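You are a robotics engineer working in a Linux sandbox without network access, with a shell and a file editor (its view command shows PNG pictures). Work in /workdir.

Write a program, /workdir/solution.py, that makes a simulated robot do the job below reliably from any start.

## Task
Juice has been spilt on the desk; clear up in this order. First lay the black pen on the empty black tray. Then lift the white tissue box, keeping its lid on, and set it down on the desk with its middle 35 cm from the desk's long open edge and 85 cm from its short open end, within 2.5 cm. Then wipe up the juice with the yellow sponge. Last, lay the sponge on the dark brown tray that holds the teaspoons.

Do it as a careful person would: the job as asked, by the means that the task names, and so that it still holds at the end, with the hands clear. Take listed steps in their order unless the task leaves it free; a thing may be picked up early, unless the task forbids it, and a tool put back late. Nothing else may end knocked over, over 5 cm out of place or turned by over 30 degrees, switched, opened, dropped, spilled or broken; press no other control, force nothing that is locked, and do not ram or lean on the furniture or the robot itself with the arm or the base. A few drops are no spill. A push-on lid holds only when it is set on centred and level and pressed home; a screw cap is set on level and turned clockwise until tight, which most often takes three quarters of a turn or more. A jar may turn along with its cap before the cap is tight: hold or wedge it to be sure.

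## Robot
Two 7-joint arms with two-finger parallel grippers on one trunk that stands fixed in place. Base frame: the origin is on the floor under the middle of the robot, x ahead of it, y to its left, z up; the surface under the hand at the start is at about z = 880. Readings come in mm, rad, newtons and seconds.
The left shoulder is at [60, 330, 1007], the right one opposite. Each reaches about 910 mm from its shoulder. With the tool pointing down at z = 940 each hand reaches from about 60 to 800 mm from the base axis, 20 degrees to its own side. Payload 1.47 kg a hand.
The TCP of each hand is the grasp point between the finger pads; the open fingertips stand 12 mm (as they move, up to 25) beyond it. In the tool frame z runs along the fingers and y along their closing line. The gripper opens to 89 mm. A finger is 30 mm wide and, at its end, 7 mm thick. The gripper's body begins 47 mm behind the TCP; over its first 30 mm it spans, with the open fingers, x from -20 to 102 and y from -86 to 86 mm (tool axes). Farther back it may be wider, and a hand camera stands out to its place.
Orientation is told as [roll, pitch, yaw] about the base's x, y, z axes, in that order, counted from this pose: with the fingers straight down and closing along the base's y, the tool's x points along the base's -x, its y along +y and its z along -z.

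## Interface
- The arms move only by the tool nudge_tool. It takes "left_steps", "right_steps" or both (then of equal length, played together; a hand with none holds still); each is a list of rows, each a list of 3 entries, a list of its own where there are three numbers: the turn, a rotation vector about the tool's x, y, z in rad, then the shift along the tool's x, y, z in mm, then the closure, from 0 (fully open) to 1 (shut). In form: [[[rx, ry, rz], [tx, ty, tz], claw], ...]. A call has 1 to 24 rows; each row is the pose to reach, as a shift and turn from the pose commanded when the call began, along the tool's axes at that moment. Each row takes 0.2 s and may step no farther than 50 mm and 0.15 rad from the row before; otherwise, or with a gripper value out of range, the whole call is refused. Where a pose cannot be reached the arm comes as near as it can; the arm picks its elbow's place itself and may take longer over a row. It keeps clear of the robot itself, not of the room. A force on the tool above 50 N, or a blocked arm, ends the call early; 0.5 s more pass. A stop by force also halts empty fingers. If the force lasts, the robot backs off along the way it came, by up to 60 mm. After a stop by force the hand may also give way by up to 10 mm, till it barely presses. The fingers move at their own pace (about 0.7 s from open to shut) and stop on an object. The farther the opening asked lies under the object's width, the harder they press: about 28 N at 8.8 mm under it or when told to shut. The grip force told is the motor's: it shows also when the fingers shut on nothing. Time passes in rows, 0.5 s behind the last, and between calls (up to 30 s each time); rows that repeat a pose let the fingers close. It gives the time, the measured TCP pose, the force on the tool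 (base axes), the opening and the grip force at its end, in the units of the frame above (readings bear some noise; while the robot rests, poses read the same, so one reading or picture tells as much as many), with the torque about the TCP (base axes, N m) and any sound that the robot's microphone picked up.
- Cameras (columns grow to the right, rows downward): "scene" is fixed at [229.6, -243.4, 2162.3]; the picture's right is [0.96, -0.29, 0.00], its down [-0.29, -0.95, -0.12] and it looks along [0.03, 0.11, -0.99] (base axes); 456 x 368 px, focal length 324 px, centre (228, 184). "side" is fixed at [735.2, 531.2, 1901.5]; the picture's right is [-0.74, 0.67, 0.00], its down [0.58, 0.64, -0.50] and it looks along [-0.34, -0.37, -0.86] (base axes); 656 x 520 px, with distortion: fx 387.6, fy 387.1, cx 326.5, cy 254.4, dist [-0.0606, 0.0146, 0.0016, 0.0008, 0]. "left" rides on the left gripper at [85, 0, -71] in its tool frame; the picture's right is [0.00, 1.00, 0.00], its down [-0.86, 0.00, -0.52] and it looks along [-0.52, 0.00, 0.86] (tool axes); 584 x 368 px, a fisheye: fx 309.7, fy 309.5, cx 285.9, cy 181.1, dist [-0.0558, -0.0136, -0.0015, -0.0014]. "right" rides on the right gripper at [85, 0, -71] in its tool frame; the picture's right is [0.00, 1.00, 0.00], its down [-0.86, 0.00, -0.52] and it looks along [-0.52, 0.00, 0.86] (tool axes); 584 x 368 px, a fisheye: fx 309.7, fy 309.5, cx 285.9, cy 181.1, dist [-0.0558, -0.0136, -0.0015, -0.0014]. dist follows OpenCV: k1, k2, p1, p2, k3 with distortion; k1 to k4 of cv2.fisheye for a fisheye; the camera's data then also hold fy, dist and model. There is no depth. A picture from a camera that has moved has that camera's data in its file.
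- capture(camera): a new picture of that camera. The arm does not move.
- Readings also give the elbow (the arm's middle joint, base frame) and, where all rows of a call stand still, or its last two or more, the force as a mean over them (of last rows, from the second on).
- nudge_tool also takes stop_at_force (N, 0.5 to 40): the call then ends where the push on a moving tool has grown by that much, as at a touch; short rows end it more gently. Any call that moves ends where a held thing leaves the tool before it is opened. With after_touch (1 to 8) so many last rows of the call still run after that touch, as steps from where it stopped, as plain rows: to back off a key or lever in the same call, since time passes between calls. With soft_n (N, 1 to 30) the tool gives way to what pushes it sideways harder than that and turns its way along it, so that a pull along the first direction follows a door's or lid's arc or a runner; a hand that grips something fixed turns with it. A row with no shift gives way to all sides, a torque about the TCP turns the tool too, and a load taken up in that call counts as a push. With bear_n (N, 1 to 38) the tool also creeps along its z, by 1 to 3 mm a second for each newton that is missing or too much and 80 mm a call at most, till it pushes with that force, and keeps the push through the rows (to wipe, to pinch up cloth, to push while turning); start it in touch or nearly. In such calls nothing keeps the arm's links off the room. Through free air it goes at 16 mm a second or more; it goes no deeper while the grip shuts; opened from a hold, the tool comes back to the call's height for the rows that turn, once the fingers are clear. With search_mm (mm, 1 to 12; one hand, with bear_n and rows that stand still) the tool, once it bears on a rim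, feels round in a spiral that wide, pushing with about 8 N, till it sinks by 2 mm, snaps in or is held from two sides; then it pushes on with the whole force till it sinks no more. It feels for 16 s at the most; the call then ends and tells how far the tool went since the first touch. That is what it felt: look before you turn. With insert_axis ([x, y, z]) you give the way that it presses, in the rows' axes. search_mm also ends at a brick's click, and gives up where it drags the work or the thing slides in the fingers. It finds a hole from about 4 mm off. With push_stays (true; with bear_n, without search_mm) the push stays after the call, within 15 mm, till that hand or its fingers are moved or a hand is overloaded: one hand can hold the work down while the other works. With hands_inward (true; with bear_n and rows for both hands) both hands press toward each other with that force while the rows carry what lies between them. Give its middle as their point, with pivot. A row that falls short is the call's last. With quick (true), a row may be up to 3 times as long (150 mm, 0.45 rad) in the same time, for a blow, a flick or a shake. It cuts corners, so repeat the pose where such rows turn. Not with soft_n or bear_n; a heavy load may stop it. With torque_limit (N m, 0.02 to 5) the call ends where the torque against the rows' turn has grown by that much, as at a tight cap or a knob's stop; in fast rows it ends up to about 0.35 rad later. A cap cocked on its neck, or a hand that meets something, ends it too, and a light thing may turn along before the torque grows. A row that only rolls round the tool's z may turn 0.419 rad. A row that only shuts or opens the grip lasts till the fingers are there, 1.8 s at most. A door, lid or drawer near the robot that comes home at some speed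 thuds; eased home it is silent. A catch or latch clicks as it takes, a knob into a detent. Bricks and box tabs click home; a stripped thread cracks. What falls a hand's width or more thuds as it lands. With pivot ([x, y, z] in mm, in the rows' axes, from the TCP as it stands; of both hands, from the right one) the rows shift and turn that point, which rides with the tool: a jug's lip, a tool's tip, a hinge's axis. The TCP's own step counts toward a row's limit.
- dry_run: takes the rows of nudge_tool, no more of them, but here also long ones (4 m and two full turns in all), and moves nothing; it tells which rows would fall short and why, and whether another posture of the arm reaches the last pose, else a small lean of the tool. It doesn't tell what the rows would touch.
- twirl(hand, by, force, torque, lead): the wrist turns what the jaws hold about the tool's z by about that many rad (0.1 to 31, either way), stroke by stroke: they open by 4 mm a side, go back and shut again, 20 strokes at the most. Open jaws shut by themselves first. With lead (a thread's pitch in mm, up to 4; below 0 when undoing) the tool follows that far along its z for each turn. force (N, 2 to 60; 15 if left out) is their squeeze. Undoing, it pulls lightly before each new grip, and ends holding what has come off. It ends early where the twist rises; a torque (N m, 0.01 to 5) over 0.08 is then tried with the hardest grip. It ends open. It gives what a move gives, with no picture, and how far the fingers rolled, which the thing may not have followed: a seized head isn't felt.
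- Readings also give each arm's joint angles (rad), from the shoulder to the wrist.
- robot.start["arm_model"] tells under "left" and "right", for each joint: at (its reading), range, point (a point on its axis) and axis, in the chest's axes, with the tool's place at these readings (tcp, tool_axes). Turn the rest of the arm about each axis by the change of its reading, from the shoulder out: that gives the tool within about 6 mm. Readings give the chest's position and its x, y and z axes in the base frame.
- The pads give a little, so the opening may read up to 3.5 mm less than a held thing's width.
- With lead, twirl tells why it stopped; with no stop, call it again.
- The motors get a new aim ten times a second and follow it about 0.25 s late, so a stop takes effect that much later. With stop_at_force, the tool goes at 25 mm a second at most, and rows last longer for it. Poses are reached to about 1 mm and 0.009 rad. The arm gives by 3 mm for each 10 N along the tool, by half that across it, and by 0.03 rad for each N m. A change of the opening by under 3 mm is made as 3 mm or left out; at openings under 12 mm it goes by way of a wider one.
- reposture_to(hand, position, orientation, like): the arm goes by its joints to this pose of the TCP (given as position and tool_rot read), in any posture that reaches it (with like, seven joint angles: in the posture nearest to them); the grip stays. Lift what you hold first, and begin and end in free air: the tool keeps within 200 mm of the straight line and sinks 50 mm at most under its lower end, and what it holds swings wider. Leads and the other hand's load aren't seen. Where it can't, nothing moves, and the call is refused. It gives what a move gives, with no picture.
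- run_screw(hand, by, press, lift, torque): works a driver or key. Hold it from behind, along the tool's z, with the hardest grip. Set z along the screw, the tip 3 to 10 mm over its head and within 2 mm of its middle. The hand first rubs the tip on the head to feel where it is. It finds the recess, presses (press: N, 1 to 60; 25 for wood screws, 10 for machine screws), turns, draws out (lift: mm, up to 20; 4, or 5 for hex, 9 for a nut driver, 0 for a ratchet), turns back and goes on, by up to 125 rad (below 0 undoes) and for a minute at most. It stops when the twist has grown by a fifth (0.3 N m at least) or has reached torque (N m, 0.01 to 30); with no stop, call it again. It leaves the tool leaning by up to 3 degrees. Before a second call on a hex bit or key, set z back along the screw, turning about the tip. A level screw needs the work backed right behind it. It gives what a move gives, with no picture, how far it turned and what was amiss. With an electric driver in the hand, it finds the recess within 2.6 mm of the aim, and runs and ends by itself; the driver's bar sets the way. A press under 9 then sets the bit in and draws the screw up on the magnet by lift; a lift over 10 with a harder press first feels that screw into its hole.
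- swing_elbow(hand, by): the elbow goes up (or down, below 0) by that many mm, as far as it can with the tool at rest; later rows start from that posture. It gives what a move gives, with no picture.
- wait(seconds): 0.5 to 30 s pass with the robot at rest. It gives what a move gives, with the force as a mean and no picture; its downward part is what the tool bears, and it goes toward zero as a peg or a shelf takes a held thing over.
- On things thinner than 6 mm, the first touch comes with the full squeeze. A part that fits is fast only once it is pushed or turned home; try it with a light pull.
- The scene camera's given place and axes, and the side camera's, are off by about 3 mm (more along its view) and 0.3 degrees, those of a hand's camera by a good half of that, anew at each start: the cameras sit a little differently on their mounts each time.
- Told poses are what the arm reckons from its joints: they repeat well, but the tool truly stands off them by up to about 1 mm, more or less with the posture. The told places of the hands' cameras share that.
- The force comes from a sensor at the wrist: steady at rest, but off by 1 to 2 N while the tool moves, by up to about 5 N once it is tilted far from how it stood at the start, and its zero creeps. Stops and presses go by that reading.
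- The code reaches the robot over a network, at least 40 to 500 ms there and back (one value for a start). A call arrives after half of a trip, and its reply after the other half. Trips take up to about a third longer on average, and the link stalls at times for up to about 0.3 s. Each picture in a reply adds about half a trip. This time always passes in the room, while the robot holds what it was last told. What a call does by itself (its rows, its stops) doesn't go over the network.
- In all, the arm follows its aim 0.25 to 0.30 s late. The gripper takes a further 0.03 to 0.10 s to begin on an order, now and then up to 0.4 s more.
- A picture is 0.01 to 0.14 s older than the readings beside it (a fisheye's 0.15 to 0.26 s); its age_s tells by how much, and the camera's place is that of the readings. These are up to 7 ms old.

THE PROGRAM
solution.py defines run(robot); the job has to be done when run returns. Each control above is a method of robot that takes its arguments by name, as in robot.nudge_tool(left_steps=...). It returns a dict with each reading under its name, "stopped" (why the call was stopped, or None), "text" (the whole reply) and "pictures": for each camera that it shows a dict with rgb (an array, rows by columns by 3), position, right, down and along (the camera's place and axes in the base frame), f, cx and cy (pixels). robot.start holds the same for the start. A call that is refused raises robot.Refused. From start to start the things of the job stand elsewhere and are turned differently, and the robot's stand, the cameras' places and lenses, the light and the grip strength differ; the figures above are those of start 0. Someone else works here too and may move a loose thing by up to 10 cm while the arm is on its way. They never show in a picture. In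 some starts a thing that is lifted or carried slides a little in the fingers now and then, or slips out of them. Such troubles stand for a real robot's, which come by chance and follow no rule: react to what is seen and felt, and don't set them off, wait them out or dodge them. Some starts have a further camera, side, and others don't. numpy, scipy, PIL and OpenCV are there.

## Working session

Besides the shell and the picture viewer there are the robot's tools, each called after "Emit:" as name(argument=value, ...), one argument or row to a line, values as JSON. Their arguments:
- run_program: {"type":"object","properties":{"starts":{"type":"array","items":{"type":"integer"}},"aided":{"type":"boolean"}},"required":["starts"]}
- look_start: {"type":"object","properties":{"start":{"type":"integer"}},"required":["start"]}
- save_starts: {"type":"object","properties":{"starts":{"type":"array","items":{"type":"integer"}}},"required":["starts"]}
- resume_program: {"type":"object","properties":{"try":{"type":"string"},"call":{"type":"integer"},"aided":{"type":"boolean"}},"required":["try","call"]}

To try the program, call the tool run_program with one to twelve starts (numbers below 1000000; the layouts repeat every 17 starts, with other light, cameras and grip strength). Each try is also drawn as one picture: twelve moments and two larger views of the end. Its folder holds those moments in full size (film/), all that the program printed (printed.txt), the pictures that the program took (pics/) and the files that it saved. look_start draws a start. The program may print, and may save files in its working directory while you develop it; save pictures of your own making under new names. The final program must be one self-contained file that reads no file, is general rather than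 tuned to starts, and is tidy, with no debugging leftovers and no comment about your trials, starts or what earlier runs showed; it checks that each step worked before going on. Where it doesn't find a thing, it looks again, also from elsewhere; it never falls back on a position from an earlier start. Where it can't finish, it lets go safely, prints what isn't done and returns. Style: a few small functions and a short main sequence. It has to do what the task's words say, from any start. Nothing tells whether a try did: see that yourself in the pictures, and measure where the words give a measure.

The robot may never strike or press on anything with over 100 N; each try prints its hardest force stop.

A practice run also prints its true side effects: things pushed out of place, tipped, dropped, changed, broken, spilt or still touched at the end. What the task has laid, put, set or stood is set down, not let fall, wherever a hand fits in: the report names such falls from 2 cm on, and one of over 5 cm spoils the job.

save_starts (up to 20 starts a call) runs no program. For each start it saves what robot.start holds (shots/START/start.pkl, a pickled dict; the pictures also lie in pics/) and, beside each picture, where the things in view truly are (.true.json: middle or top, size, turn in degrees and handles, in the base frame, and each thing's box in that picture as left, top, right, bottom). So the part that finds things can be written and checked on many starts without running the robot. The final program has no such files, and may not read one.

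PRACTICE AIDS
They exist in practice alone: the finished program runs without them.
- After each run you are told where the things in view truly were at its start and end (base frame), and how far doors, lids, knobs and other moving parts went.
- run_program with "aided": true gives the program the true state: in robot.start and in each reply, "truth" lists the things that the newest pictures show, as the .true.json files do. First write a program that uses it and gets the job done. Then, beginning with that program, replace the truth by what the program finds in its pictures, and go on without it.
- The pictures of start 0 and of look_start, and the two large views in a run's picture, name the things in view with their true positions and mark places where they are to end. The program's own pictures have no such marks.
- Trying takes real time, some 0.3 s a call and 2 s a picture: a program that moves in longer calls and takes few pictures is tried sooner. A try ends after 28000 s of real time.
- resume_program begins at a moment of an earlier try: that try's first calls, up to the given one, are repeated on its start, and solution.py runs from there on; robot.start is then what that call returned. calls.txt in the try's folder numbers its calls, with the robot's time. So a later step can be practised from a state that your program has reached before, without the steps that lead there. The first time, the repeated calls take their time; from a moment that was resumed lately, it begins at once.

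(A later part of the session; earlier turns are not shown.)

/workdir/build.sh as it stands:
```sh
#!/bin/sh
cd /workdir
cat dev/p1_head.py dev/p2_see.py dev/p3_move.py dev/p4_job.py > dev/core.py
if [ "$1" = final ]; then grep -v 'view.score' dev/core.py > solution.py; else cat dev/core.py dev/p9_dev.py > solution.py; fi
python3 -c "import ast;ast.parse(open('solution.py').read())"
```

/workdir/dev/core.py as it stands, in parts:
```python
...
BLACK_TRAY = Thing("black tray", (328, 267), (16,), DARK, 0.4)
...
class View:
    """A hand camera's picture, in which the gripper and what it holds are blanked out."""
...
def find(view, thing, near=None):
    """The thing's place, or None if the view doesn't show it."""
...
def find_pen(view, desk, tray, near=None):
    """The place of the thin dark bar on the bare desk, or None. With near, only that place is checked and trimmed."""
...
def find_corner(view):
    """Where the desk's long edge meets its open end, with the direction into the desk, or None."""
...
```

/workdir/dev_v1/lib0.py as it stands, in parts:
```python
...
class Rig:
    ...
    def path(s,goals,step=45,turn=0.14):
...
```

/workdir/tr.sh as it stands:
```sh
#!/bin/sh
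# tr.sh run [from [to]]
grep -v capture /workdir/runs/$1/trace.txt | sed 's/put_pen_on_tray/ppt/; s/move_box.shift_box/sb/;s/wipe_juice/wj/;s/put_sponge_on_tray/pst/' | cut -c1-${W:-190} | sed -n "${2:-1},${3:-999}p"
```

```bash
cd /workdir && ./build.sh final; for s in 131002 142519 164210; do echo == $s; W=215 ./tr.sh 032_start$s | grep -v "black tray\|find_edge\|find_corner\|go_high" | awk '/sb|move_box/{exit} {print}' | sed 's/R \[/[/' | tail -n +2; done
```

```text
== 131002
       find_pen [197.0, -203.7, 90.0] score 0.42  true [199.0, -202.0, 885.0] 94.0
13 t26.3 ppt [196.1, -204.3, 1040.6] -90,0 F[0.3, 0.1, 0.1] w40.4/0.1 e1190 
       find_pen [197.2, -205.7, 94.0] score 0.834 near true [199.0, -202.0, 885.0] 94.0
15 t28.2 ppt [197.4, -206.1, 969.5] -86,0 F[-0.1, 1.0, 0.0] w40.4/0.0 e1180 
       find_pen [197.1, -203.7, 92.0] score 0.786 near true [199.0, -202.0, 885.0] 94.0
17 t29.6 ppt [196.7, -203.3, 969.6] -88,0 F[0.0, 0.1, 0.3] w40.4/0.0 e1177 
18 t34.7 ppt/pick_pen/feel_down [196.7, -203.2, 904.6] -88,0 F[-0.6, -0.1, 1.0] w40.4/0.1 e1177 stopped in row 21 (right hand): touch
19 t35.7 ppt/pick_pen [196.8, -203.1, 906.5] -88,0 F[-0.1, 0.4, 0.0] w40.4/0.1 e1177 
20 t37.2 ppt/pick_pen/grip [196.7, -203.1, 906.4] -88,0 F[-0.1, 0.0, -0.2] w10.0/26.6 e1175 
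21 t39.2 ppt/lay_pen [196.6, -203.5, 949.2] -88,0 F[-0.3, 0.0, -0.4] w10.0/26.8 e1175 
22 t44.0 ppt/lay_pen [363.0, -484.2, 950.0] -88,0 F[0.1, 0.2, -0.3] w10.0/26.6 e1282 
23 t47.6 ppt/lay_pen/feel_down [363.4, -483.9, 910.0] -88,0 F[-0.1, 0.2, 0.4] w10.0/26.8 e1287 stopped in row 14 (right hand): touch
24 t48.6 ppt/lay_pen [362.5, -483.3, 912.0] -88,1 F[0.2, 0.2, -0.5] w10.0/27.0 e1287 
25 t50.2 ppt/let_go/grip [362.6, -483.6, 912.1] -88,1 F[0.0, 0.2, -0.2] w34.8/0.0 e1287 
26 t52.6 ppt/let_go [362.8, -482.7, 1030.4] -88,0 F[-0.1, 0.3, -0.2] w34.8/0.0 e1277 
       find [353.9, -0.0, 0.0] score 0.934 tissue box true [360.0, 0.0, 907.0] 180.0
== 142519
       find_pen [260.3, -142.2, 141.0] score 0.801  true [253.0, -133.0, 885.0] 142.0
13 t25.8 ppt [260.6, -142.5, 1040.6] -39,0 F[0.0, 0.3, -0.2] w39.5/0.1 e1262 
       find_pen [258.8, -140.9, 141.0] score 0.771 near true [253.0, -133.0, 885.0] 142.0
15 t28.5 ppt [258.2, -140.5, 968.6] -39,0 F[-0.2, 0.1, -0.2] w39.5/0.0 e1264 
       find_pen [258.8, -140.9, 141.0] score 0.817 near true [253.0, -133.0, 885.0] 142.0
17 t29.9 ppt [259.5, -141.4, 970.3] -39,0 F[0.0, 0.2, -0.1] w39.5/0.1 e1264 
18 t34.9 ppt/pick_pen/feel_down [259.0, -141.2, 904.0] -39,0 F[0.2, 0.1, 0.7] w39.5/0.0 e1274 stopped in row 21 (right hand): touch
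19 t36.0 ppt/pick_pen [259.2, -140.8, 905.8] -39,0 F[-0.1, 0.1, -0.2] w39.5/0.1 e1274 
20 t37.4 ppt/pick_pen/grip [259.2, -140.8, 905.7] -39,0 F[0.0, 0.2, -0.3] w11.5/24.9 e1274 
21 t39.4 ppt/lay_pen [259.3, -140.5, 949.8] -39,0 F[-0.3, 0.0, -0.2] w11.5/24.6 e1266 
22 t43.2 ppt/lay_pen [298.0, -373.2, 948.6] -39,0 F[0.0, 0.2, -0.4] w11.5/24.8 e1220 
23 t44.9 ppt/lay_pen/feel_down [298.0, -372.8, 933.3] -39,0 F[0.0, 0.1, 0.1] w0.0/20.4 e1222 stopped in row 6 (right hand): the held thing left the tool; the commanded pose is now the measured one
24 t47.1 ppt/lay_pen/feel_down [298.5, -372.3, 916.8] -39,0 F[0.0, 0.1, 0.2] w0.0/20.5 e1225 stopped in row 7 (right hand): touch
25 t48.4 ppt/lay_pen/feel_down [298.7, -372.4, 916.8] -39,0 F[0.0, 0.2, 0.0] w0.0/20.6 e1226 stopped in row 3 (right hand): touch
26 t49.4 ppt/lay_pen [297.5, -372.8, 918.6] -39,0 F[0.0, 0.2, 0.0] w0.0/20.1 e1224 
27 t50.8 ppt/let_go/grip [297.6, -372.9, 918.6] -39,0 F[0.1, 0.2, -0.3] w34.6/0.0 e1224 
28 t53.0 ppt/let_go [297.9, -372.7, 1030.4] -39,0 F[0.0, 0.2, -0.1] w34.6/0.0 e1222 
       find_pen_on_tray [292.6, -355.2, 141.0] score 0.079 fallen true [301.0, -353.0, 888.0] 144.0
       find_pen None score 0.082  true [301.0, -353.0, 888.0] 144.0
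       find [361.5, -1.3, 0.0] score 0.938 tissue box true [360.0, 0.0, 907.0] 180.0
== 164210
       find_pen [297.5, -60.4, 153.0] score 0.773  true [297.0, -54.0, 885.0] -25.0
13 t22.9 ppt [297.4, -61.1, 1039.2] -27,0 F[0.0, -0.1, 0.0] w40.5/0.1 e1295 
       find_pen [293.7, -54.2, 155.0] score 0.715 near true [297.0, -54.0, 885.0] -25.0
15 t24.3 ppt [293.9, -54.1, 970.0] -25,0 F[-0.1, 0.1, 0.1] w40.5/0.1 e1299 
       find_pen [293.7, -54.2, 153.0] score 0.727 near true [297.0, -54.0, 885.0] -25.0
17 t25.2 ppt [294.0, -54.5, 969.9] -27,0 F[0.0, 0.1, 0.1] w40.5/0.1 e1298 
18 t29.9 ppt/pick_pen/feel_down [294.5, -54.1, 903.8] -27,0 F[-0.1, -0.1, 0.4] w40.5/0.1 e1302 stopped in row 20 (right hand): touch
19 t30.7 ppt/pick_pen [294.6, -54.1, 906.1] -27,0 F[-0.1, 0.2, -0.1] w40.5/0.1 e1301 
20 t31.5 ppt/pick_pen/grip [294.6, -54.1, 906.1] -27,0 F[-0.1, 0.3, -0.1] w9.9/23.2 e1301 
21 t33.3 ppt/lay_pen [294.7, -53.9, 948.7] -27,0 F[-0.1, 0.0, -0.3] w9.9/22.8 e1299 
22 t38.7 ppt/lay_pen [389.6, -428.5, 949.2] -27,0 F[0.1, 0.0, -0.2] w9.9/23.2 e1289 
23 t39.7 ppt/lay_pen [399.2, -458.7, 948.2] -27,0 F[0.1, 0.2, -0.1] w9.9/22.5 e1293 
24 t42.8 ppt/lay_pen/feel_down [398.7, -458.7, 910.0] -27,0 F[0.1, 0.0, 0.7] w9.9/22.3 e1296 stopped in row 13 (right hand): touch
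25 t43.6 ppt/lay_pen [398.7, -458.6, 911.9] -27,0 F[-0.2, 0.2, -0.1] w9.9/23.2 e1296 
26 t44.4 ppt/let_go/grip [398.8, -458.6, 911.9] -27,0 F[0.0, 0.2, -0.1] w34.9/0.0 e1297 
27 t46.6 ppt/let_go [398.6, -458.3, 1030.0] -27,0 F[0.0, 0.2, -0.2] w34.9/0.1 e1289 
       find [358.8, 102.1, 0.0] score 0.816 tissue box true [360.0, 100.0, 907.0] 180.0
```

```bash
cd /workdir && for s in 131002 142519 164210; do ls runs/031_start$s/pics | grep png | grep right | tr '\n' ' '; echo; done; sed -n 16,24p runs/031_start131002/calls.txt | tr '\n' ';'; cat mp.py | head -20
```

```text
000_right.png 006_right.png 008_right.png 011_right.png 012_right.png 015_right.png 018_right.png 020_right.png 030_right.png 033_right.png 036_right.png 038_right.png 053_right.png 056_right.png 061_right.png 064_right.png 082_right.png 118_right.png 
000_right.png 006_right.png 008_right.png 011_right.png 012_right.png 015_right.png 017_right.png 020_right.png 031_right.png 033_right.png 036_right.png 038_right.png 041_right.png 051_right.png 052_right.png 055_right.png 057_right.png 060_right.png 076_right.png 078_right.png 082_right.png 085_right.png 103_right.png 137_right.png 
000_right.png 006_right.png 008_right.png 011_right.png 012_right.png 014_right.png 017_right.png 019_right.png 032_right.png 033_right.png 035_right.png 038_right.png 040_right.png 053_right.png 054_right.png 056_right.png 059_right.png 063_right.png 066_right.png 084_right.png 119_right.png 
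16 28.2 s capture;17 29.4 s nudge_tool;18 34.5 s nudge_tool;19 35.5 s nudge_tool;20 37.1 s nudge_tool;21 38.6 s nudge_tool;22 41.0 s nudge_tool;23 44.5 s nudge_tool;24 44.8 s capture;import sys,numpy as np,cv2,os
out=sys.argv[1]; cols=int(sys.argv[2]); sc=float(sys.argv[3])
ims=[]
for f in sys.argv[4:]:
    im=cv2.imread(f)
    im=cv2.resize(im,None,fx=sc,fy=sc,interpolation=cv2.INTER_CUBIC if sc>1 else cv2.INTER_AREA)
    cv2.putText(im,f.replace('runs/','').replace('pics/','').replace('.png',''),(5,15),0,0.5,(0,255,255),1)
    ims.append(im)
h=max(i.shape[0] for i in ims);w=max(i.shape[1] for i in ims)
ims=[cv2.copyMakeBorder(i,0,h-i.shape[0],0,w-i.shape[1],0) for i in ims]
while len(ims)%cols: ims.append(np.zeros_like(ims[0]))
cv2.imwrite(out,np.vstack([np.hstack(ims[i:i+cols]) for i in range(0,len(ims),cols)]))
```

```bash
cd /workdir && A=runs/031_start131002/pics; B=runs/031_start142519/pics; python3 mp.py pics/m.png 4 0.62 $A/015_right.png $A/020_right.png $A/033_right.png $A/038_right.png $B/015_right.png $B/036_right.png $B/041_right.png $B/055_right.png
cat > dev/penpos.py <<'E'
import sys,glob,json,cv2,numpy as np
sys.path.insert(0,'dev'); from core import *
def load(f):
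    p={k:(np.array(v) if isinstance(v,list) else v) for k,v in json.load(open(f[:-4]+'.json')).items()}
    p['rgb']=cv2.imread(f)[...,::-1].copy(); return p
d=sys.argv[1]
L=sorted(glob.glob(d+'/pics/*_left.png')); R=sorted(glob.glob(d+'/pics/*_right.png'))
desk=find_corner(View(load(L[2]),[])); tray=find(View(load(R[3]),[]),BLACK_TRAY); print(d,desk.round(),tray.round())
for f in R[5:-4]:
    p=load(f)
    if p['position'][2]<1200: continue
    q=find_pen(View(p,[]),desk,tray); print('  ',f[-13:],p['position'].round(),None if q is None else q.round())
E
for s in 131002 142519 164210; do python3 dev/penpos.py runs/031_start$s; done
```

```text
runs/031_start131002 [187. 717.  -0.] [ 364. -485.  171.]
   015_right.png [ 308. -284. 1335.] [ 197. -205.   93.]
   030_right.png [ 362. -389. 1335.] [ 233. -253.   90.]
   033_right.png [ 308. -283. 1335.] [ 231. -261.   90.]
   053_right.png [ 364. -388. 1335.] None
   056_right.png [ 267.  -99. 1337.] [ 572. -498.  135.]
runs/031_start142519 [186. 717.  -1.] [ 298. -371.   92.]
   015_right.png [ 308. -283. 1335.] [ 258. -141.  141.]
   031_right.png [ 298. -268. 1334.] [ 254. -145.  144.]
   033_right.png [ 298. -268. 1334.] [ 252. -141.  141.]
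   036_right.png [ 308. -283. 1335.] [ 259. -146.  141.]
   051_right.png [ 299. -270. 1335.] None
   052_right.png [ 299. -270. 1334.] None
   055_right.png [ 309. -282. 1334.] [ 309. -126.  141.]
   076_right.png [ 298. -267. 1334.] None
   078_right.png [ 268.  -99. 1335.] None
runs/031_start164210 [189. 820.   0.] [ 397. -459.   83.]
   014_right.png [ 308. -283. 1334.] [295. -58. 153.]
   032_right.png [ 399. -357. 1335.] None
   033_right.png [ 399. -357. 1335.] None
   035_right.png [ 308. -284. 1334.] [ 334. -151.  150.]
   053_right.png [ 399. -358. 1335.] None
   054_right.png [ 398. -358. 1335.] None
   056_right.png [ 309. -284. 1334.] None
   059_right.png [ 268.  -98. 1336.] None
```

View /workdir/pics/m.png

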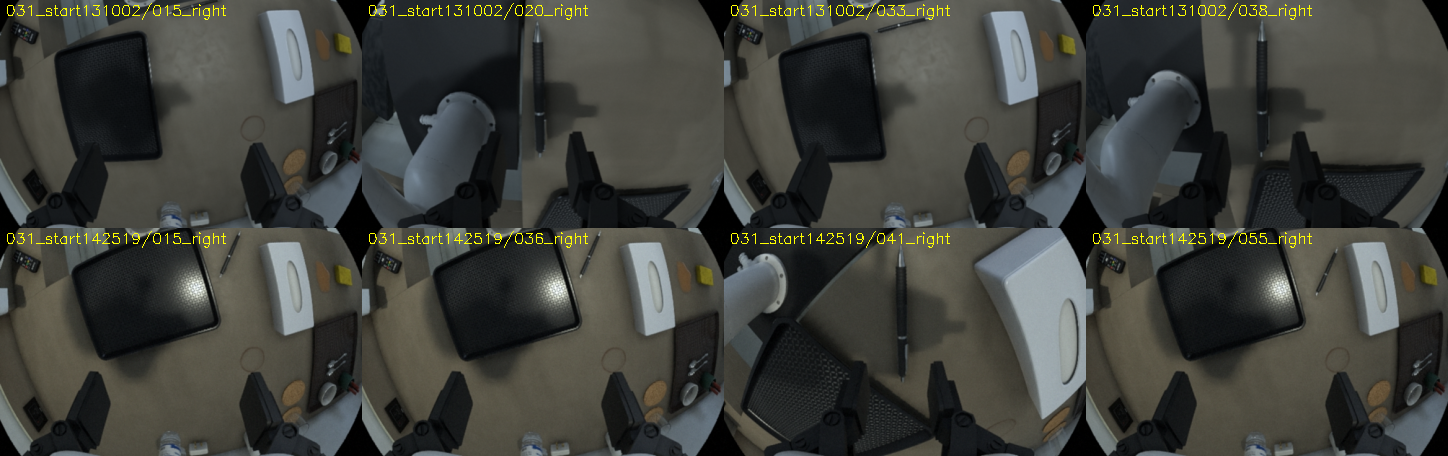

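```bash
cd /workdir && md5sum solution.py final_v2.py; python3 -c "
import random; random.seed(5)
print([17*random.randrange(15000,58000)+r for r in [1,3,4,5,9,11,12,13,15,2,6,10]])
print([17*random.randrange(15000,58000)+r for r in [0,1,3,4,5,7,9,11,12,13,14,15]])"
```

```text
139cfaabaf7e72e6ab91f5e6db59b933  solution.py
139cfaabaf7e72e6ab91f5e6db59b933  final_v2.py
[948975, 539583, 654436, 981432, 845521, 287311, 773767, 532470, 978042, 312768, 429749, 381133]
[669205, 777581, 529706, 679205, 860800, 368601, 894430, 532791, 269615, 496464, 709730, 566387]
```

Emit:
run_program(
  starts=[948975,539583,654436,981432,845521,287311,773767,532470,978042,312768,429749,381133],
)

```text
start 948975: the program ran to its end; ended at 171 s after 87 calls; force stops 0; side effects: none; picture: runs/033_start948975/film.png
truly, at the start (base frame, mm): pen middle [351.0, -161.0, 885.0], turned 83.0 degrees; black tray top [466.0, -502.0, 884.0], turned 27.0 degrees; tissue box middle [410.0, 0.0, 907.0], turned 180.0 degrees; desk top top [591.0, -78.0, 880.0], turned 180.0 degrees; sponge middle [400.0, 300.0, 895.0]; brown tray top [715.0, 240.0, 884.0], turned 180.0 degrees; tissue box lid middle [410.0, 0.0, 935.0], turned 180.0 degrees; tissue middle [410.0, 0.0, 930.0], its own corners [[505.0, 46.0, 930.0], [315.0, 46.0, 930.0], [315.0, -46.0, 930.0], [505.0, -46.0, 930.0]], 100% lying open; teaspoon middle [703.0, 240.0, 891.0], turned -90.0 degrees; tea tray middle [715.0, 240.0, 889.0], turned 180.0 degrees; teaspoon middle [735.0, 240.0, 891.0], turned -90.0 degrees; serving tray middle [466.0, -502.0, 889.0], turned 27.0 degrees
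truly, at the end (base frame, mm): pen middle [452.0, -455.0, 890.0], turned 81.0 degrees; black tray top [466.0, -502.0, 884.0], turned 27.0 degrees; tissue box middle [589.0, -134.0, 907.0], turned 179.0 degrees; desk top top [591.0, -78.0, 880.0], turned 180.0 degrees; sponge middle [624.0, 187.0, 899.0]; brown tray top [715.0, 240.0, 884.0], turned 180.0 degrees; kettle lid middle [681.0, 564.0, 1095.0], turned to -0.0 degrees (shut 0.0, open 82.0); tissue box lid middle [589.0, -134.0, 935.0], turned 179.0 degrees; tissue middle [588.0, -134.0, 930.0], its own corners [[684.0, -91.0, 930.0], [494.0, -86.0, 930.0], [492.0, -178.0, 930.0], [682.0, -183.0, 930.0]], 100% lying open; serving tray middle [466.0, -502.0, 889.0], turned 27.0 degrees; kettle switch middle [584.0, 512.0, 918.0], turned to 0.0 degrees (shut 0.0, open 14.0)
truly, parts that move: kettle lid turns from 0 (shut) to 82 (open) degrees: -0 at the start, -0 to -0 on the way, -0 at the end; kettle switch turns from 0 (shut) to 14 (open) degrees: 0 at the start, 0 to 0 on the way, 0 at the end; socket switch turns from -7 (shut) to 7 (open) degrees: -7 at the start, -7 to -7 on the way, -7 at the end; spray bottle trigger turns from 0 (shut) to 20 (open) degrees: -0 at the start, -0 to -0 on the way, -0 at the end

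start 539583: the program ran to its end; ended at 189 s after 86 calls; force stops 0; side effects: none; picture: runs/033_start539583/film.png
truly, at the start (base frame, mm): pen middle [249.0, -174.0, 885.0], turned 74.0 degrees; black tray top [421.0, -539.0, 884.0], turned 7.0 degrees; tissue box middle [360.0, 0.0, 907.0], turned 180.0 degrees; desk top top [541.0, -78.0, 880.0], turned 180.0 degrees; sponge middle [350.0, 300.0, 895.0]; brown tray top [665.0, 240.0, 884.0], turned 180.0 degrees; tissue box lid middle [360.0, 0.0, 935.0], turned 180.0 degrees; tissue middle [360.0, 0.0, 930.0], its own corners [[455.0, 46.0, 930.0], [265.0, 46.0, 930.0], [265.0, -46.0, 930.0], [455.0, -46.0, 930.0]], 100% lying open; teaspoon middle [653.0, 240.0, 891.0], turned -90.0 degrees; serving tray middle [421.0, -539.0, 889.0], turned 7.0 degrees; tea tray middle [665.0, 240.0, 889.0], turned 180.0 degrees; teaspoon middle [685.0, 240.0, 891.0], turned -90.0 degrees
truly, at the end (base frame, mm): pen middle [422.0, -529.0, 889.0], turned 71.0 degrees; black tray top [421.0, -539.0, 884.0], turned 7.0 degrees; tissue box middle [531.0, -132.0, 907.0], turned 179.0 degrees; desk top top [541.0, -78.0, 880.0], turned 180.0 degrees; sponge middle [573.0, 188.0, 899.0]; brown tray top [665.0, 240.0, 884.0], turned 180.0 degrees; kettle lid middle [631.0, 564.0, 1095.0], turned to -0.0 degrees (shut 0.0, open 82.0); tissue box lid middle [531.0, -132.0, 935.0], turned 179.0 degrees; tissue middle [530.0, -133.0, 930.0], its own corners [[626.0, -89.0, 930.0], [436.0, -85.0, 930.0], [435.0, -177.0, 930.0], [624.0, -181.0, 930.0]], 100% lying open; kettle switch middle [534.0, 512.0, 918.0], turned to 0.0 degrees (shut 0.0, open 14.0); lid middle [750.0, -420.0, 1090.0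], turned 180.0 degrees; kettle middle [630.0, 536.0, 994.0], turned -90.0 degrees; serving tray middle [421.0, -539.0, 889.0], turned 7.0 degrees
truly, parts that move: kettle lid turns from 0 (shut) to 82 (open) degrees: -0 at the start, -0 to -0 on the way, -0 at the end; kettle switch turns from 0 (shut) to 14 (open) degrees: 0 at the start, 0 to 0 on the way, 0 at the end; dryer mains switch turns from -7 (shut) to 7 (open) degrees: -7 at the start, -7 to -7 on the way, -7 at the end; socket switch turns from -7 (shut) to 7 (open) degrees: -7 at the start, -7 to -7 on the way, -7 at the end; spray bottle trigger turns from 0 (shut) to 20 (open) degrees: -0 at the start, -0 to -0 on the way, -0 at the end

start 654436: the program ran to its end; ended at 198 s after 103 calls; force stops 0; side effects: none; picture: runs/033_start654436/film.png
truly, at the start (base frame, mm): pen middle [295.0, -227.0, 885.0], turned 165.0 degrees; black tray top [313.0, -567.0, 884.0], turned -174.0 degrees; tissue box middle [360.0, 0.0, 907.0], turned 180.0 degrees; desk top top [541.0, -78.0, 880.0], turned 180.0 degrees; sponge middle [350.0, 300.0, 895.0]; brown tray top [665.0, 240.0, 884.0], turned 180.0 degrees; tissue box lid middle [360.0, 0.0, 935.0], turned 180.0 degrees; tissue middle [360.0, 0.0, 930.0], its own corners [[455.0, 46.0, 930.0], [265.0, 46.0, 930.0], [265.0, -46.0, 930.0], [455.0, -46.0, 930.0]], 100% lying open; teaspoon middle [653.0, 240.0, 891.0], turned -90.0 degrees; tea tray middle [665.0, 240.0, 889.0], turned 180.0 degrees; teaspoon middle [685.0, 240.0, 891.0], turned -90.0 degrees
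truly, at the end (base frame, mm): pen middle [316.0, -519.0, 890.0], turned 159.0 degrees; black tray top [313.0, -567.0, 884.0], turned -174.0 degrees; tissue box middle [534.0, -137.0, 907.0], turned 179.0 degrees; desk top top [541.0, -78.0, 880.0], turned 180.0 degrees; sponge middle [574.0, 190.0, 899.0]; brown tray top [665.0, 240.0, 884.0], turned 180.0 degrees; kettle lid middle [631.0, 564.0, 1095.0], turned to -0.0 degrees (shut 0.0, open 82.0); tissue box lid middle [534.0, -137.0, 935.0], turned 179.0 degrees; tissue middle [534.0, -138.0, 930.0], its own corners [[629.0, -93.0, 930.0], [439.0, -92.0, 930.0], [438.0, -184.0, 930.0], [628.0, -185.0, 930.0]], 100% lying open; kettle switch middle [534.0, 512.0, 918.0], turned to 0.0 degrees (shut 0.0, open 14.0); lid middle [750.0, -420.0, 1090.0], turned 180.0 degrees; kettle middle [630.0, 536.0, 994.0], turned -90.0 degrees
truly, parts that move: kettle lid turns from 0 (shut) to 82 (open) degrees: -0 at the start, -0 to -0 on the way, -0 at the end; kettle switch turns from 0 (shut) to 14 (open) degrees: 0 at the start, 0 to 0 on the way, 0 at the end; volume down key slides from 0 (shut) to 1 (open) mm: -0 at the start, -0 to -0 on the way, -0 at the end; channel down key slides from 0 (shut) to 1 (open) mm: -0 at the start, -0 to -0 on the way, -0 at the end; volume up key slides from 0 (shut) to 1 (open) mm: -0 at the start, -0 to -0 on the way, -0 at the end; channel up key slides from 0 (shut) to 1 (open) mm: -0 at the start, -0 to -0 on the way, -0 at the end; ok key slides from 0 (shut) to 1 (open) mm: -0 at the start, -0 to -0 on the way, -0 at the end; socket switch turns from -7 (shut) to 7 (open) degrees: -7 at the start, -7 to -7 on the way, -7 at the end

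start 981432: the program ran to its end; ended at 162 s after 88 calls; force stops 0; side effects: none; picture: runs/033_start981432/film.png
truly, at the start (base frame, mm): pen middle [269.0, -148.0, 885.0], turned 128.0 degrees; black tray top [443.0, -520.0, 884.0], turned -105.0 degrees; tissue box middle [360.0, 0.0, 907.0], turned 180.0 degrees; desk top top [541.0, -78.0, 880.0], turned 180.0 degrees; sponge middle [350.0, 300.0, 895.0]; brown tray top [665.0, 240.0, 884.0], turned 180.0 degrees; tissue box lid middle [360.0, 0.0, 935.0], turned 180.0 degrees; tissue middle [360.0, 0.0, 930.0], its own corners [[455.0, 46.0, 930.0], [265.0, 46.0, 930.0], [265.0, -46.0, 930.0], [455.0, -46.0, 930.0]], 100% lying open; teaspoon middle [653.0, 240.0, 891.0], turned -90.0 degrees; tea tray middle [665.0, 240.0, 889.0], turned 180.0 degrees; teaspoon middle [685.0, 240.0, 891.0], turned -90.0 degrees; coaster middle [710.0, 15.0, 883.0], turned -165.0 degrees; serving tray middle [443.0, -520.0, 889.0], turned -105.0 degrees
truly, at the end (base frame, mm): pen middle [438.0, -515.0, 889.0], turned 124.0 degrees; black tray top [443.0, -520.0, 884.0], turned -105.0 degrees; tissue box middle [534.0, -132.0, 907.0], turned 178.0 degrees; desk top top [541.0, -78.0, 880.0], turned 180.0 degrees; sponge middle [571.0, 185.0, 899.0]; brown tray top [665.0, 240.0, 884.0], turned 180.0 degrees; kettle lid middle [631.0, 564.0, 1095.0], turned to -0.0 degrees (shut 0.0, open 82.0); tissue box lid middle [534.0, -132.0, 935.0], turned 178.0 degrees; tissue middle [534.0, -133.0, 930.0], its own corners [[630.0, -90.0, 930.0], [440.0, -84.0, 930.0], [437.0, -176.0, 930.0], [627.0, -182.0, 930.0]], 100% lying open; kettle switch middle [534.0, 512.0, 918.0], turned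 to 0.0 degrees (shut 0.0, open 14.0); lid middle [750.0, -420.0, 1090.0], turned 180.0 degrees; serving tray middle [443.0, -520.0, 889.0], turned -105.0 degrees; kettle middle [630.0, 536.0, 994.0], turned -90.0 degrees
truly, parts that move: kettle lid turns from 0 (shut) to 82 (open) degrees: -0 at the start, -0 to -0 on the way, -0 at the end; kettle switch turns from 0 (shut) to 14 (open) degrees: 0 at the start, 0 to 0 on the way, 0 at the end; dryer mains switch turns from -7 (shut) to 7 (open) degrees: -7 at the start, -7 to -7 on the way, -7 at the end; socket switch turns from -7 (shut) to 7 (open) degrees: -7 at the start, -7 to -7 on the way, -7 at the end; spray bottle trigger turns from 0 (shut) to 20 (open) degrees: -0 at the start, -0 to -0 on the way, -0 at the end

start 845521: the program ran to its end; ended at 164 s after 87 calls; force stops 0; side effects: none; picture: runs/033_start845521/film.png
truly, at the start (base frame, mm): pen middle [353.0, -195.0, 885.0], turned 20.0 degrees; black tray top [400.0, -468.0, 884.0], turned 25.0 degrees; tissue box middle [410.0, 0.0, 907.0], turned 180.0 degrees; desk top top [591.0, -78.0, 880.0], turned 180.0 degrees; sponge middle [400.0, 300.0, 895.0]; brown tray top [715.0, 240.0, 884.0], turned 180.0 degrees; tissue box lid middle [410.0, 0.0, 935.0], turned 180.0 degrees; tissue middle [410.0, 0.0, 930.0], its own corners [[505.0, 46.0, 930.0], [315.0, 46.0, 930.0], [315.0, -46.0, 930.0], [505.0, -46.0, 930.0]], 100% lying open; serving tray middle [400.0, -468.0, 889.0], turned 25.0 degrees
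truly, at the end (base frame, mm): pen middle [409.0, -466.0, 889.0], turned 18.0 degrees; black tray top [400.0, -468.0, 884.0], turned 25.0 degrees; tissue box middle [587.0, -134.0, 907.0], turned 180.0 degrees; desk top top [591.0, -78.0, 880.0], turned 180.0 degrees; sponge middle [626.0, 197.0, 899.0]; brown tray top [715.0, 240.0, 884.0], turned 180.0 degrees; serving tray middle [400.0, -468.0, 889.0], turned 25.0 degrees; kettle lid middle [681.0, 564.0, 1095.0], turned to -0.0 degrees (shut 0.0, open 82.0); tissue box lid middle [587.0, -134.0, 935.0], turned 180.0 degrees; tissue middle [586.0, -135.0, 930.0], its own corners [[682.0, -89.0, 930.0], [492.0, -88.0, 930.0], [491.0, -180.0, 930.0], [681.0, -181.0, 930.0]], 100% lying open; kettle switch middle [584.0, 512.0, 918.0], turned to 0.0 degrees (shut 0.0, open 14.0)
truly, parts that move: kettle lid turns from 0 (shut) to 82 (open) degrees: -0 at the start, -0 to -0 on the way, -0 at the end; kettle switch turns from 0 (shut) to 14 (open) degrees: 0 at the start, 0 to 0 on the way, 0 at the end; spray bottle trigger turns from 0 (shut) to 20 (open) degrees: -0 at the start, -0 to -0 on the way, -0 at the end

start 287311: the program ran to its end; ended at 175 s after 89 calls; force stops 0; side effects: none; picture: runs/033_start287311/film.png
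truly, at the start (base frame, mm): pen middle [361.0, -279.0, 885.0], turned 176.0 degrees; black tray top [477.0, -492.0, 884.0], turned 19.0 degrees; tissue box middle [410.0, 50.0, 907.0], turned 180.0 degrees; desk top top [591.0, -28.0, 880.0], turned -180.0 degrees; sponge middle [400.0, 350.0, 895.0]; brown tray top [715.0, 290.0, 884.0], turned 180.0 degrees; tissue box lid middle [410.0, 50.0, 935.0], turned 180.0 degrees; tissue middle [410.0, 50.0, 930.0], its own corners [[505.0, 96.0, 930.0], [315.0, 96.0, 930.0], [315.0, 4.0, 930.0], [505.0, 4.0, 930.0]], 100% lying open; teaspoon middle [703.0, 290.0, 891.0], turned -90.0 degrees
truly, at the end (base frame, mm): pen middle [467.0, -490.0, 889.0], turned 176.0 degrees; black tray top [477.0, -492.0, 884.0], turned 19.0 degrees; tissue box middle [587.0, -87.0, 907.0], turned 179.0 degrees; desk top top [591.0, -28.0, 880.0], turned -180.0 degrees; sponge middle [623.0, 214.0, 899.0]; brown tray top [715.0, 290.0, 884.0], turned -180.0 degrees; serving tray middle [477.0, -492.0, 889.0], turned 19.0 degrees; tissue box lid middle [587.0, -87.0, 935.0], turned 179.0 degrees; tissue middle [586.0, -88.0, 930.0], its own corners [[682.0, -43.0, 930.0], [492.0, -40.0, 930.0], [491.0, -132.0, 930.0], [680.0, -135.0, 930.0]], 100% lying open; kettle lid middle [681.0, 615.0, 1095.0], turned to -0.0 degrees (shut 0.0, open 82.0); kettle switch middle [583.0, 563.0, 918.0], turned to 0.0 degrees (shut 0.0, open 14.0)
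truly, parts that move: kettle lid turns from 0 (shut) to 82 (open) degrees: -0 at the start, -0 to -0 on the way, -0 at the end; kettle switch turns from 0 (shut) to 14 (open) degrees: 0 at the start, 0 to 0 on the way, 0 at the end; dryer mains switch turns from -7 (shut) to 7 (open) degrees: -7 at the start, -7 to -7 on the way, -7 at the end; socket switch turns from -7 (shut) to 7 (open) degrees: -7 at the start, -7 to -7 on the way, -7 at the end; volume down key slides from 0 (shut) to 1 (open) mm: -0 at the start, -0 to -0 on the way, -0 at the end; channel down key slides from 0 (shut) to 1 (open) mm: -0 at the start, -0 to -0 on the way, -0 at the end; ok key slides from 0 (shut) to 1 (open) mm: -0 at the start, -0 to -0 on the way, -0 at the end; spray bottle trigger turns from 0 (shut) to 20 (open) degrees: -0 at the start, -0 to -0 on the way, -0 at the end

start 773767: the program ran to its end; ended at 183 s after 86 calls; force stops 0; side effects: none; picture: runs/033_start773767/film.png
truly, at the start (base frame, mm): pen middle [317.0, -234.0, 885.0], turned 68.0 degrees; black tray top [489.0, -466.0, 884.0], turned 175.0 degrees; tissue box middle [410.0, -50.0, 907.0], turned 180.0 degrees; desk top top [591.0, -128.0, 880.0], turned 180.0 degrees; sponge middle [400.0, 250.0, 895.0]; brown tray top [715.0, 190.0, 884.0], turned 180.0 degrees; tissue box lid middle [410.0, -50.0, 935.0], turned 180.0 degrees; tissue middle [410.0, -50.0, 930.0], its own corners [[505.0, -4.0, 930.0], [315.0, -4.0, 930.0], [315.0, -96.0, 930.0], [505.0, -96.0, 930.0]], 100% lying open; serving tray middle [489.0, -466.0, 889.0], turned 175.0 degrees; teaspoon middle [703.0, 190.0, 891.0], turned -90.0 degrees; tea tray middle [715.0, 190.0, 889.0], turned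 180.0 degrees; teaspoon middle [735.0, 190.0, 891.0], turned -90.0 degrees
truly, at the end (base frame, mm): pen middle [491.0, -458.0, 889.0], turned 66.0 degrees; black tray top [489.0, -466.0, 884.0], turned 175.0 degrees; tissue box middle [583.0, -184.0, 907.0], turned 179.0 degrees; desk top top [591.0, -128.0, 880.0], turned 180.0 degrees; sponge middle [625.0, 139.0, 899.0]; brown tray top [715.0, 190.0, 884.0], turned 180.0 degrees; kettle lid middle [681.0, 514.0, 1095.0], turned to -0.0 degrees (shut 0.0, open 82.0); tissue box lid middle [583.0, -184.0, 935.0], turned 179.0 degrees; tissue middle [583.0, -184.0, 930.0], its own corners [[679.0, -139.0, 930.0], [489.0, -137.0, 930.0], [487.0, -229.0, 930.0], [677.0, -231.0, 930.0]], 100% lying open; kettle switch middle [584.0, 462.0, 918.0], turned to 0.0 degrees (shut 0.0, open 14.0); serving tray middle [489.0, -466.0, 889.0], turned 175.0 degrees; kettle middle [680.0, 486.0, 994.0], turned -90.0 degrees
truly, parts that move: kettle lid turns from 0 (shut) to 82 (open) degrees: -0 at the start, -0 to -0 on the way, -0 at the end; kettle switch turns from 0 (shut) to 14 (open) degrees: 0 at the start, 0 to 0 on the way, 0 at the end

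start 532470: the program ran to its end; ended at 167 s after 86 calls; force stops 0; side effects: none; picture: runs/033_start532470/film.png
truly, at the start (base frame, mm): pen middle [256.0, -52.0, 885.0], turned -92.0 degrees; black tray top [366.0, -409.0, 884.0], turned -132.0 degrees; tissue box middle [360.0, 100.0, 907.0], turned 180.0 degrees; desk top top [541.0, 22.0, 880.0], turned 180.0 degrees; sponge middle [350.0, 400.0, 895.0]; brown tray top [665.0, 340.0, 884.0], turned 180.0 degrees; tissue box lid middle [360.0, 100.0, 935.0], turned 180.0 degrees; tissue middle [360.0, 100.0, 930.0], its own corners [[455.0, 146.0, 930.0], [265.0, 146.0, 930.0], [265.0, 54.0, 930.0], [455.0, 54.0, 930.0]], 100% lying open; coaster middle [710.0, 115.0, 883.0], turned -165.0 degrees; spray bottle trigger middle [843.0, 10.0, 1105.0], turned to -0.0 degrees (shut 0.0, open 20.0); spray bottle middle [834.0, -25.0, 1015.0], turned -105.0 degrees; lid middle [750.0, -320.0, 1090.0], turned 180.0 degrees; top drawer middle [394.0, -16.0, 702.0], slid to 0.0 (shut 0.0, open 370.0); water bottle middle [750.0, -320.0, 986.0], turned 180.0 degrees; teaspoon middle [653.0, 340.0, 891.0], turned -90.0 degrees; serving tray middle [366.0, -409.0, 889.0], turned -132.0 degrees
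truly, at the end (base frame, mm): pen middle [360.0, -411.0, 888.0], turned -92.0 degrees; black tray top [366.0, -409.0, 884.0], turned -132.0 degrees; tissue box middle [537.0, -38.0, 907.0], turned -179.0 degrees; desk top top [541.0, 22.0, 880.0], turned 180.0 degrees; sponge middle [571.0, 273.0, 899.0]; brown tray top [665.0, 340.0, 884.0], turned 180.0 degrees; serving tray middle [366.0, -409.0, 889.0], turned -132.0 degrees; lid middle [750.0, -320.0, 1090.0], turned 180.0 degrees; tissue box lid middle [537.0, -38.0, 935.0], turned -179.0 degrees; tissue middle [536.0, -39.0, 930.0], its own corners [[631.0, 8.0, 930.0], [441.0, 6.0, 930.0], [442.0, -86.0, 930.0], [632.0, -84.0, 930.0]], 100% lying open; kettle lid middle [631.0, 664.0, 1095.0], turned to -0.0 degrees (shut 0.0, open 82.0)
truly, parts that move: spray bottle trigger turns from 0 (shut) to 20 (open) degrees: -0 at the start, -0 to -0 on the way, -0 at the end; top drawer slides from 0 (shut) to 370 (open) mm: 0 at the start, 0 to 0 on the way, 0 at the end; kettle lid turns from 0 (shut) to 82 (open) degrees: -0 at the start, -0 to -0 on the way, -0 at the end; kettle switch turns from 0 (shut) to 14 (open) degrees: 0 at the start, 0 to 0 on the way, 0 at the end; socket switch turns from -7 (shut) to 7 (open) degrees: -7 at the start, -7 to -7 on the way, -7 at the end; middle drawer slides from 0 (shut) to 370 (open) mm: 0 at the start, 0 to 0 on the way, 0 at the end

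start 978042: the program ran to its end; ended at 177 s after 88 calls; force stops 0; side effects: none; picture: runs/033_start978042/film.png
truly, at the start (base frame, mm): pen middle [299.0, -225.0, 885.0], turned -150.0 degrees; black tray top [399.0, -484.0, 884.0], turned -88.0 degrees; tissue box middle [410.0, 0.0, 907.0], turned 180.0 degrees; desk top top [591.0, -78.0, 880.0], turned 180.0 degrees; sponge middle [400.0, 300.0, 895.0]; brown tray top [715.0, 240.0, 884.0], turned 180.0 degrees; tissue box lid middle [410.0, 0.0, 935.0], turned 180.0 degrees; tissue middle [410.0, 0.0, 930.0], its own corners [[505.0, 46.0, 930.0], [315.0, 46.0, 930.0], [315.0, -46.0, 930.0], [505.0, -46.0, 930.0]], 100% lying open; serving tray middle [399.0, -484.0, 889.0], turned -88.0 degrees
truly, at the end (base frame, mm): pen middle [391.0, -486.0, 888.0], turned -150.0 degrees; black tray top [399.0, -484.0, 884.0], turned -88.0 degrees; tissue box middle [589.0, -130.0, 907.0], turned 178.0 degrees; desk top top [591.0, -78.0, 880.0], turned 180.0 degrees; sponge middle [623.0, 189.0, 899.0]; brown tray top [715.0, 240.0, 884.0], turned 180.0 degrees; serving tray middle [399.0, -484.0, 889.0], turned -88.0 degrees; kettle lid middle [681.0, 564.0, 1095.0], turned to -0.0 degrees (shut 0.0, open 82.0); tissue box lid middle [589.0, -130.0, 935.0], turned 178.0 degrees; tissue middle [588.0, -130.0, 930.0], its own corners [[685.0, -87.0, 930.0], [495.0, -81.0, 930.0], [492.0, -173.0, 930.0], [682.0, -179.0, 930.0]], 100% lying open; kettle switch middle [584.0, 512.0, 918.0], turned to 0.0 degrees (shut 0.0, open 14.0)
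truly, parts that move: kettle lid turns from 0 (shut) to 82 (open) degrees: -0 at the start, -0 to -0 on the way, -0 at the end; kettle switch turns from 0 (shut) to 14 (open) degrees: 0 at the start, 0 to 0 on the way, 0 at the end; socket switch turns from -7 (shut) to 7 (open) degrees: -7 at the start, -7 to -7 on the way, -7 at the end; spray bottle trigger turns from 0 (shut) to 20 (open) degrees: -0 at the start, -0 to -0 on the way, -0 at the end

start 312768: the program ran to its end; ended at 177 s after 89 calls; force stops 0; side effects: none; picture: runs/033_start312768/film.png
truly, at the start (base frame, mm): pen middle [284.0, -106.0, 885.0], turned -87.0 degrees; black tray top [352.0, -527.0, 884.0], turned 45.0 degrees; tissue box middle [360.0, 50.0, 907.0], turned 180.0 degrees; desk top top [541.0, -28.0, 880.0], turned -180.0 degrees; sponge middle [350.0, 350.0, 895.0]; brown tray top [665.0, 290.0, 884.0], turned 180.0 degrees; tissue box lid middle [360.0, 50.0, 935.0], turned 180.0 degrees; tissue middle [360.0, 50.0, 930.0], its own corners [[455.0, 96.0, 930.0], [265.0, 96.0, 930.0], [265.0, 4.0, 930.0], [455.0, 4.0, 930.0]], 100% lying open
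truly, at the end (base frame, mm): pen middle [348.0, -526.0, 888.0], turned -86.0 degrees; black tray top [352.0, -527.0, 884.0], turned 45.0 degrees; tissue box middle [538.0, -79.0, 907.0], turned 178.0 degrees; desk top top [541.0, -28.0, 880.0], turned -180.0 degrees; sponge middle [570.0, 241.0, 899.0]; brown tray top [665.0, 290.0, 884.0], turned 180.0 degrees; kettle lid middle [631.0, 615.0, 1095.0], turned to -0.0 degrees (shut 0.0, open 82.0); tissue box lid middle [538.0, -79.0, 935.0], turned 178.0 degrees; lid middle [750.0, -370.0, 1090.0], turned 180.0 degrees; tissue middle [538.0, -80.0, 930.0], its own corners [[634.0, -36.0, 930.0], [444.0, -32.0, 930.0], [442.0, -124.0, 930.0], [632.0, -128.0, 930.0]], 100% lying open; serving tray middle [352.0, -527.0, 889.0], turned 45.0 degrees; kettle switch middle [533.0, 563.0, 918.0], turned to 0.0 degrees (shut 0.0, open 14.0)
truly, parts that move: kettle lid turns from 0 (shut) to 82 (open) degrees: -0 at the start, -0 to -0 on the way, -0 at the end; kettle switch turns from 0 (shut) to 14 (open) degrees: 0 at the start, 0 to 0 on the way, 0 at the end; socket switch turns from -7 (shut) to 7 (open) degrees: -7 at the start, -7 to -7 on the way, -7 at the end; spray bottle trigger turns from 0 (shut) to 20 (open) degrees: -0 at the start, -0 to -0 on the way, -0 at the end

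start 429749: the program ran to its end; ended at 165 s after 87 calls; force stops 0; side effects: none; picture: runs/033_start429749/film.png
truly, at the start (base frame, mm): pen middle [290.0, -226.0, 885.0], turned 48.0 degrees; black tray top [482.0, -641.0, 884.0], turned -168.0 degrees; tissue box middle [410.0, -50.0, 907.0], turned 180.0 degrees; desk top top [591.0, -128.0, 880.0], turned 180.0 degrees; sponge middle [400.0, 250.0, 895.0]; brown tray top [715.0, 190.0, 884.0], turned 180.0 degrees; tissue box lid middle [410.0, -50.0, 935.0], turned 180.0 degrees; tissue middle [410.0, -50.0, 930.0], its own corners [[505.0, -4.0, 930.0], [315.0, -4.0, 930.0], [315.0, -96.0, 930.0], [505.0, -96.0, 930.0]], 100% lying open; teaspoon middle [703.0, 190.0, 891.0], turned -90.0 degrees; tea tray middle [715.0, 190.0, 889.0], turned 180.0 degrees; teaspoon middle [735.0, 190.0, 891.0], turned -90.0 degrees
truly, at the end (base frame, mm): pen middle [480.0, -643.0, 889.0], turned 50.0 degrees; black tray top [482.0, -641.0, 884.0], turned -168.0 degrees; tissue box middle [587.0, -182.0, 907.0], turned 179.0 degrees; desk top top [591.0, -128.0, 880.0], turned 180.0 degrees; sponge middle [628.0, 141.0, 899.0]; brown tray top [715.0, 190.0, 884.0], turned 180.0 degrees; kettle lid middle [681.0, 514.0, 1095.0], turned to -0.0 degrees (shut 0.0, open 82.0); tissue box lid middle [587.0, -182.0, 935.0], turned 179.0 degrees; tissue middle [586.0, -182.0, 930.0], its own corners [[681.0, -137.0, 930.0], [491.0, -136.0, 930.0], [491.0, -228.0, 930.0], [680.0, -229.0, 930.0]], 100% lying open; kettle switch middle [584.0, 462.0, 918.0], turned to 0.0 degrees (shut 0.0, open 14.0); kettle middle [680.0, 486.0, 994.0], turned -90.0 degrees
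truly, parts that move: kettle lid turns from 0 (shut) to 82 (open) degrees: -0 at the start, -0 to -0 on the way, -0 at the end; kettle switch turns from 0 (shut) to 14 (open) degrees: 0 at the start, 0 to 0 on the way, 0 at the end; socket switch turns from -7 (shut) to 7 (open) degrees: -7 at the start, -7 to -7 on the way, -7 at the end; spray bottle trigger turns from 0 (shut) to 20 (open) degrees: -0 at the start, -0 to -0 on the way, -0 at the end

start 381133: the program ran to its end; ended at 171 s after 87 calls; force stops 0; side effects: none; picture: runs/033_start381133/film.png
truly, at the start (base frame, mm): pen middle [349.0, -252.0, 885.0], turned 1.0 degrees; black tray top [420.0, -510.0, 884.0], turned 61.0 degrees; tissue box middle [410.0, -50.0, 907.0], turned 180.0 degrees; desk top top [591.0, -128.0, 880.0], turned 180.0 degrees; sponge middle [400.0, 250.0, 895.0]; brown tray top [715.0, 190.0, 884.0], turned 180.0 degrees; tissue box lid middle [410.0, -50.0, 935.0], turned 180.0 degrees; tissue middle [410.0, -50.0, 930.0], its own corners [[505.0, -4.0, 930.0], [315.0, -4.0, 930.0], [315.0, -96.0, 930.0], [505.0, -96.0, 930.0]], 100% lying open; serving tray middle [420.0, -510.0, 889.0], turned 61.0 degrees; teaspoon middle [703.0, 190.0, 891.0], turned -90.0 degrees; tea tray middle [715.0, 190.0, 889.0], turned 180.0 degrees; teaspoon middle [735.0, 190.0, 891.0], turned -90.0 degrees
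truly, at the end (base frame, mm): pen middle [429.0, -513.0, 889.0], turned 0.0 degrees; black tray top [420.0, -510.0, 884.0], turned 61.0 degrees; tissue box middle [585.0, -181.0, 907.0], turned 178.0 degrees; desk top top [591.0, -128.0, 880.0], turned 180.0 degrees; sponge middle [622.0, 138.0, 899.0]; brown tray top [715.0, 190.0, 884.0], turned 180.0 degrees; kettle lid middle [681.0, 514.0, 1095.0], turned to -0.0 degrees (shut 0.0, open 82.0); tissue box lid middle [585.0, -181.0, 935.0], turned 178.0 degrees; tissue middle [584.0, -181.0, 930.0], its own corners [[681.0, -138.0, 930.0], [491.0, -132.0, 930.0], [488.0, -224.0, 930.0], [678.0, -230.0, 930.0]], 100% lying open; kettle switch middle [584.0, 462.0, 918.0], turned to 0.0 degrees (shut 0.0, open 14.0); serving tray middle [420.0, -510.0, 889.0], turned 61.0 degrees; kettle middle [680.0, 486.0, 994.0], turned -90.0 degrees
truly, parts that move: kettle lid turns from 0 (shut) to 82 (open) degrees: -0 at the start, -0 to -0 on the way, -0 at the end; kettle switch turns from 0 (shut) to 14 (open) degrees: 0 at the start, 0 to 0 on the way, 0 at the end; volume down key slides from 0 (shut) to 1 (open) mm: -0 at the start, -0 to -0 on the way, -0 at the end; channel down key slides from 0 (shut) to 1 (open) mm: -0 at the start, -0 to -0 on the way, -0 at the end; ok key slides from 0 (shut) to 1 (open) mm: -0 at the start, -0 to -0 on the way, -0 at the end; spray bottle trigger turns from 0 (shut) to 20 (open) degrees: -0 at the start, -0 to -0 on the way, -0 at the end
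```

```bash
cd /workdir && python3 dev/fin.py 033
```

```text
033_start287311 calls 89 waits at [] ''
033_start312768 calls 89 waits at [] ''
033_start381133 calls 87 waits at [] ''
033_start429749 calls 87 waits at [] ''
033_start532470 calls 86 waits at [] ''
033_start539583 calls 86 waits at [] ''
033_start654436 calls 103 waits at [] ''
033_start773767 calls 86 waits at [] ''
033_start845521 calls 87 waits at [] ''
033_start948975 calls 87 waits at [] ''
033_start978042 calls 88 waits at [] ''
033_start981432 calls 88 waits at [] ''
```

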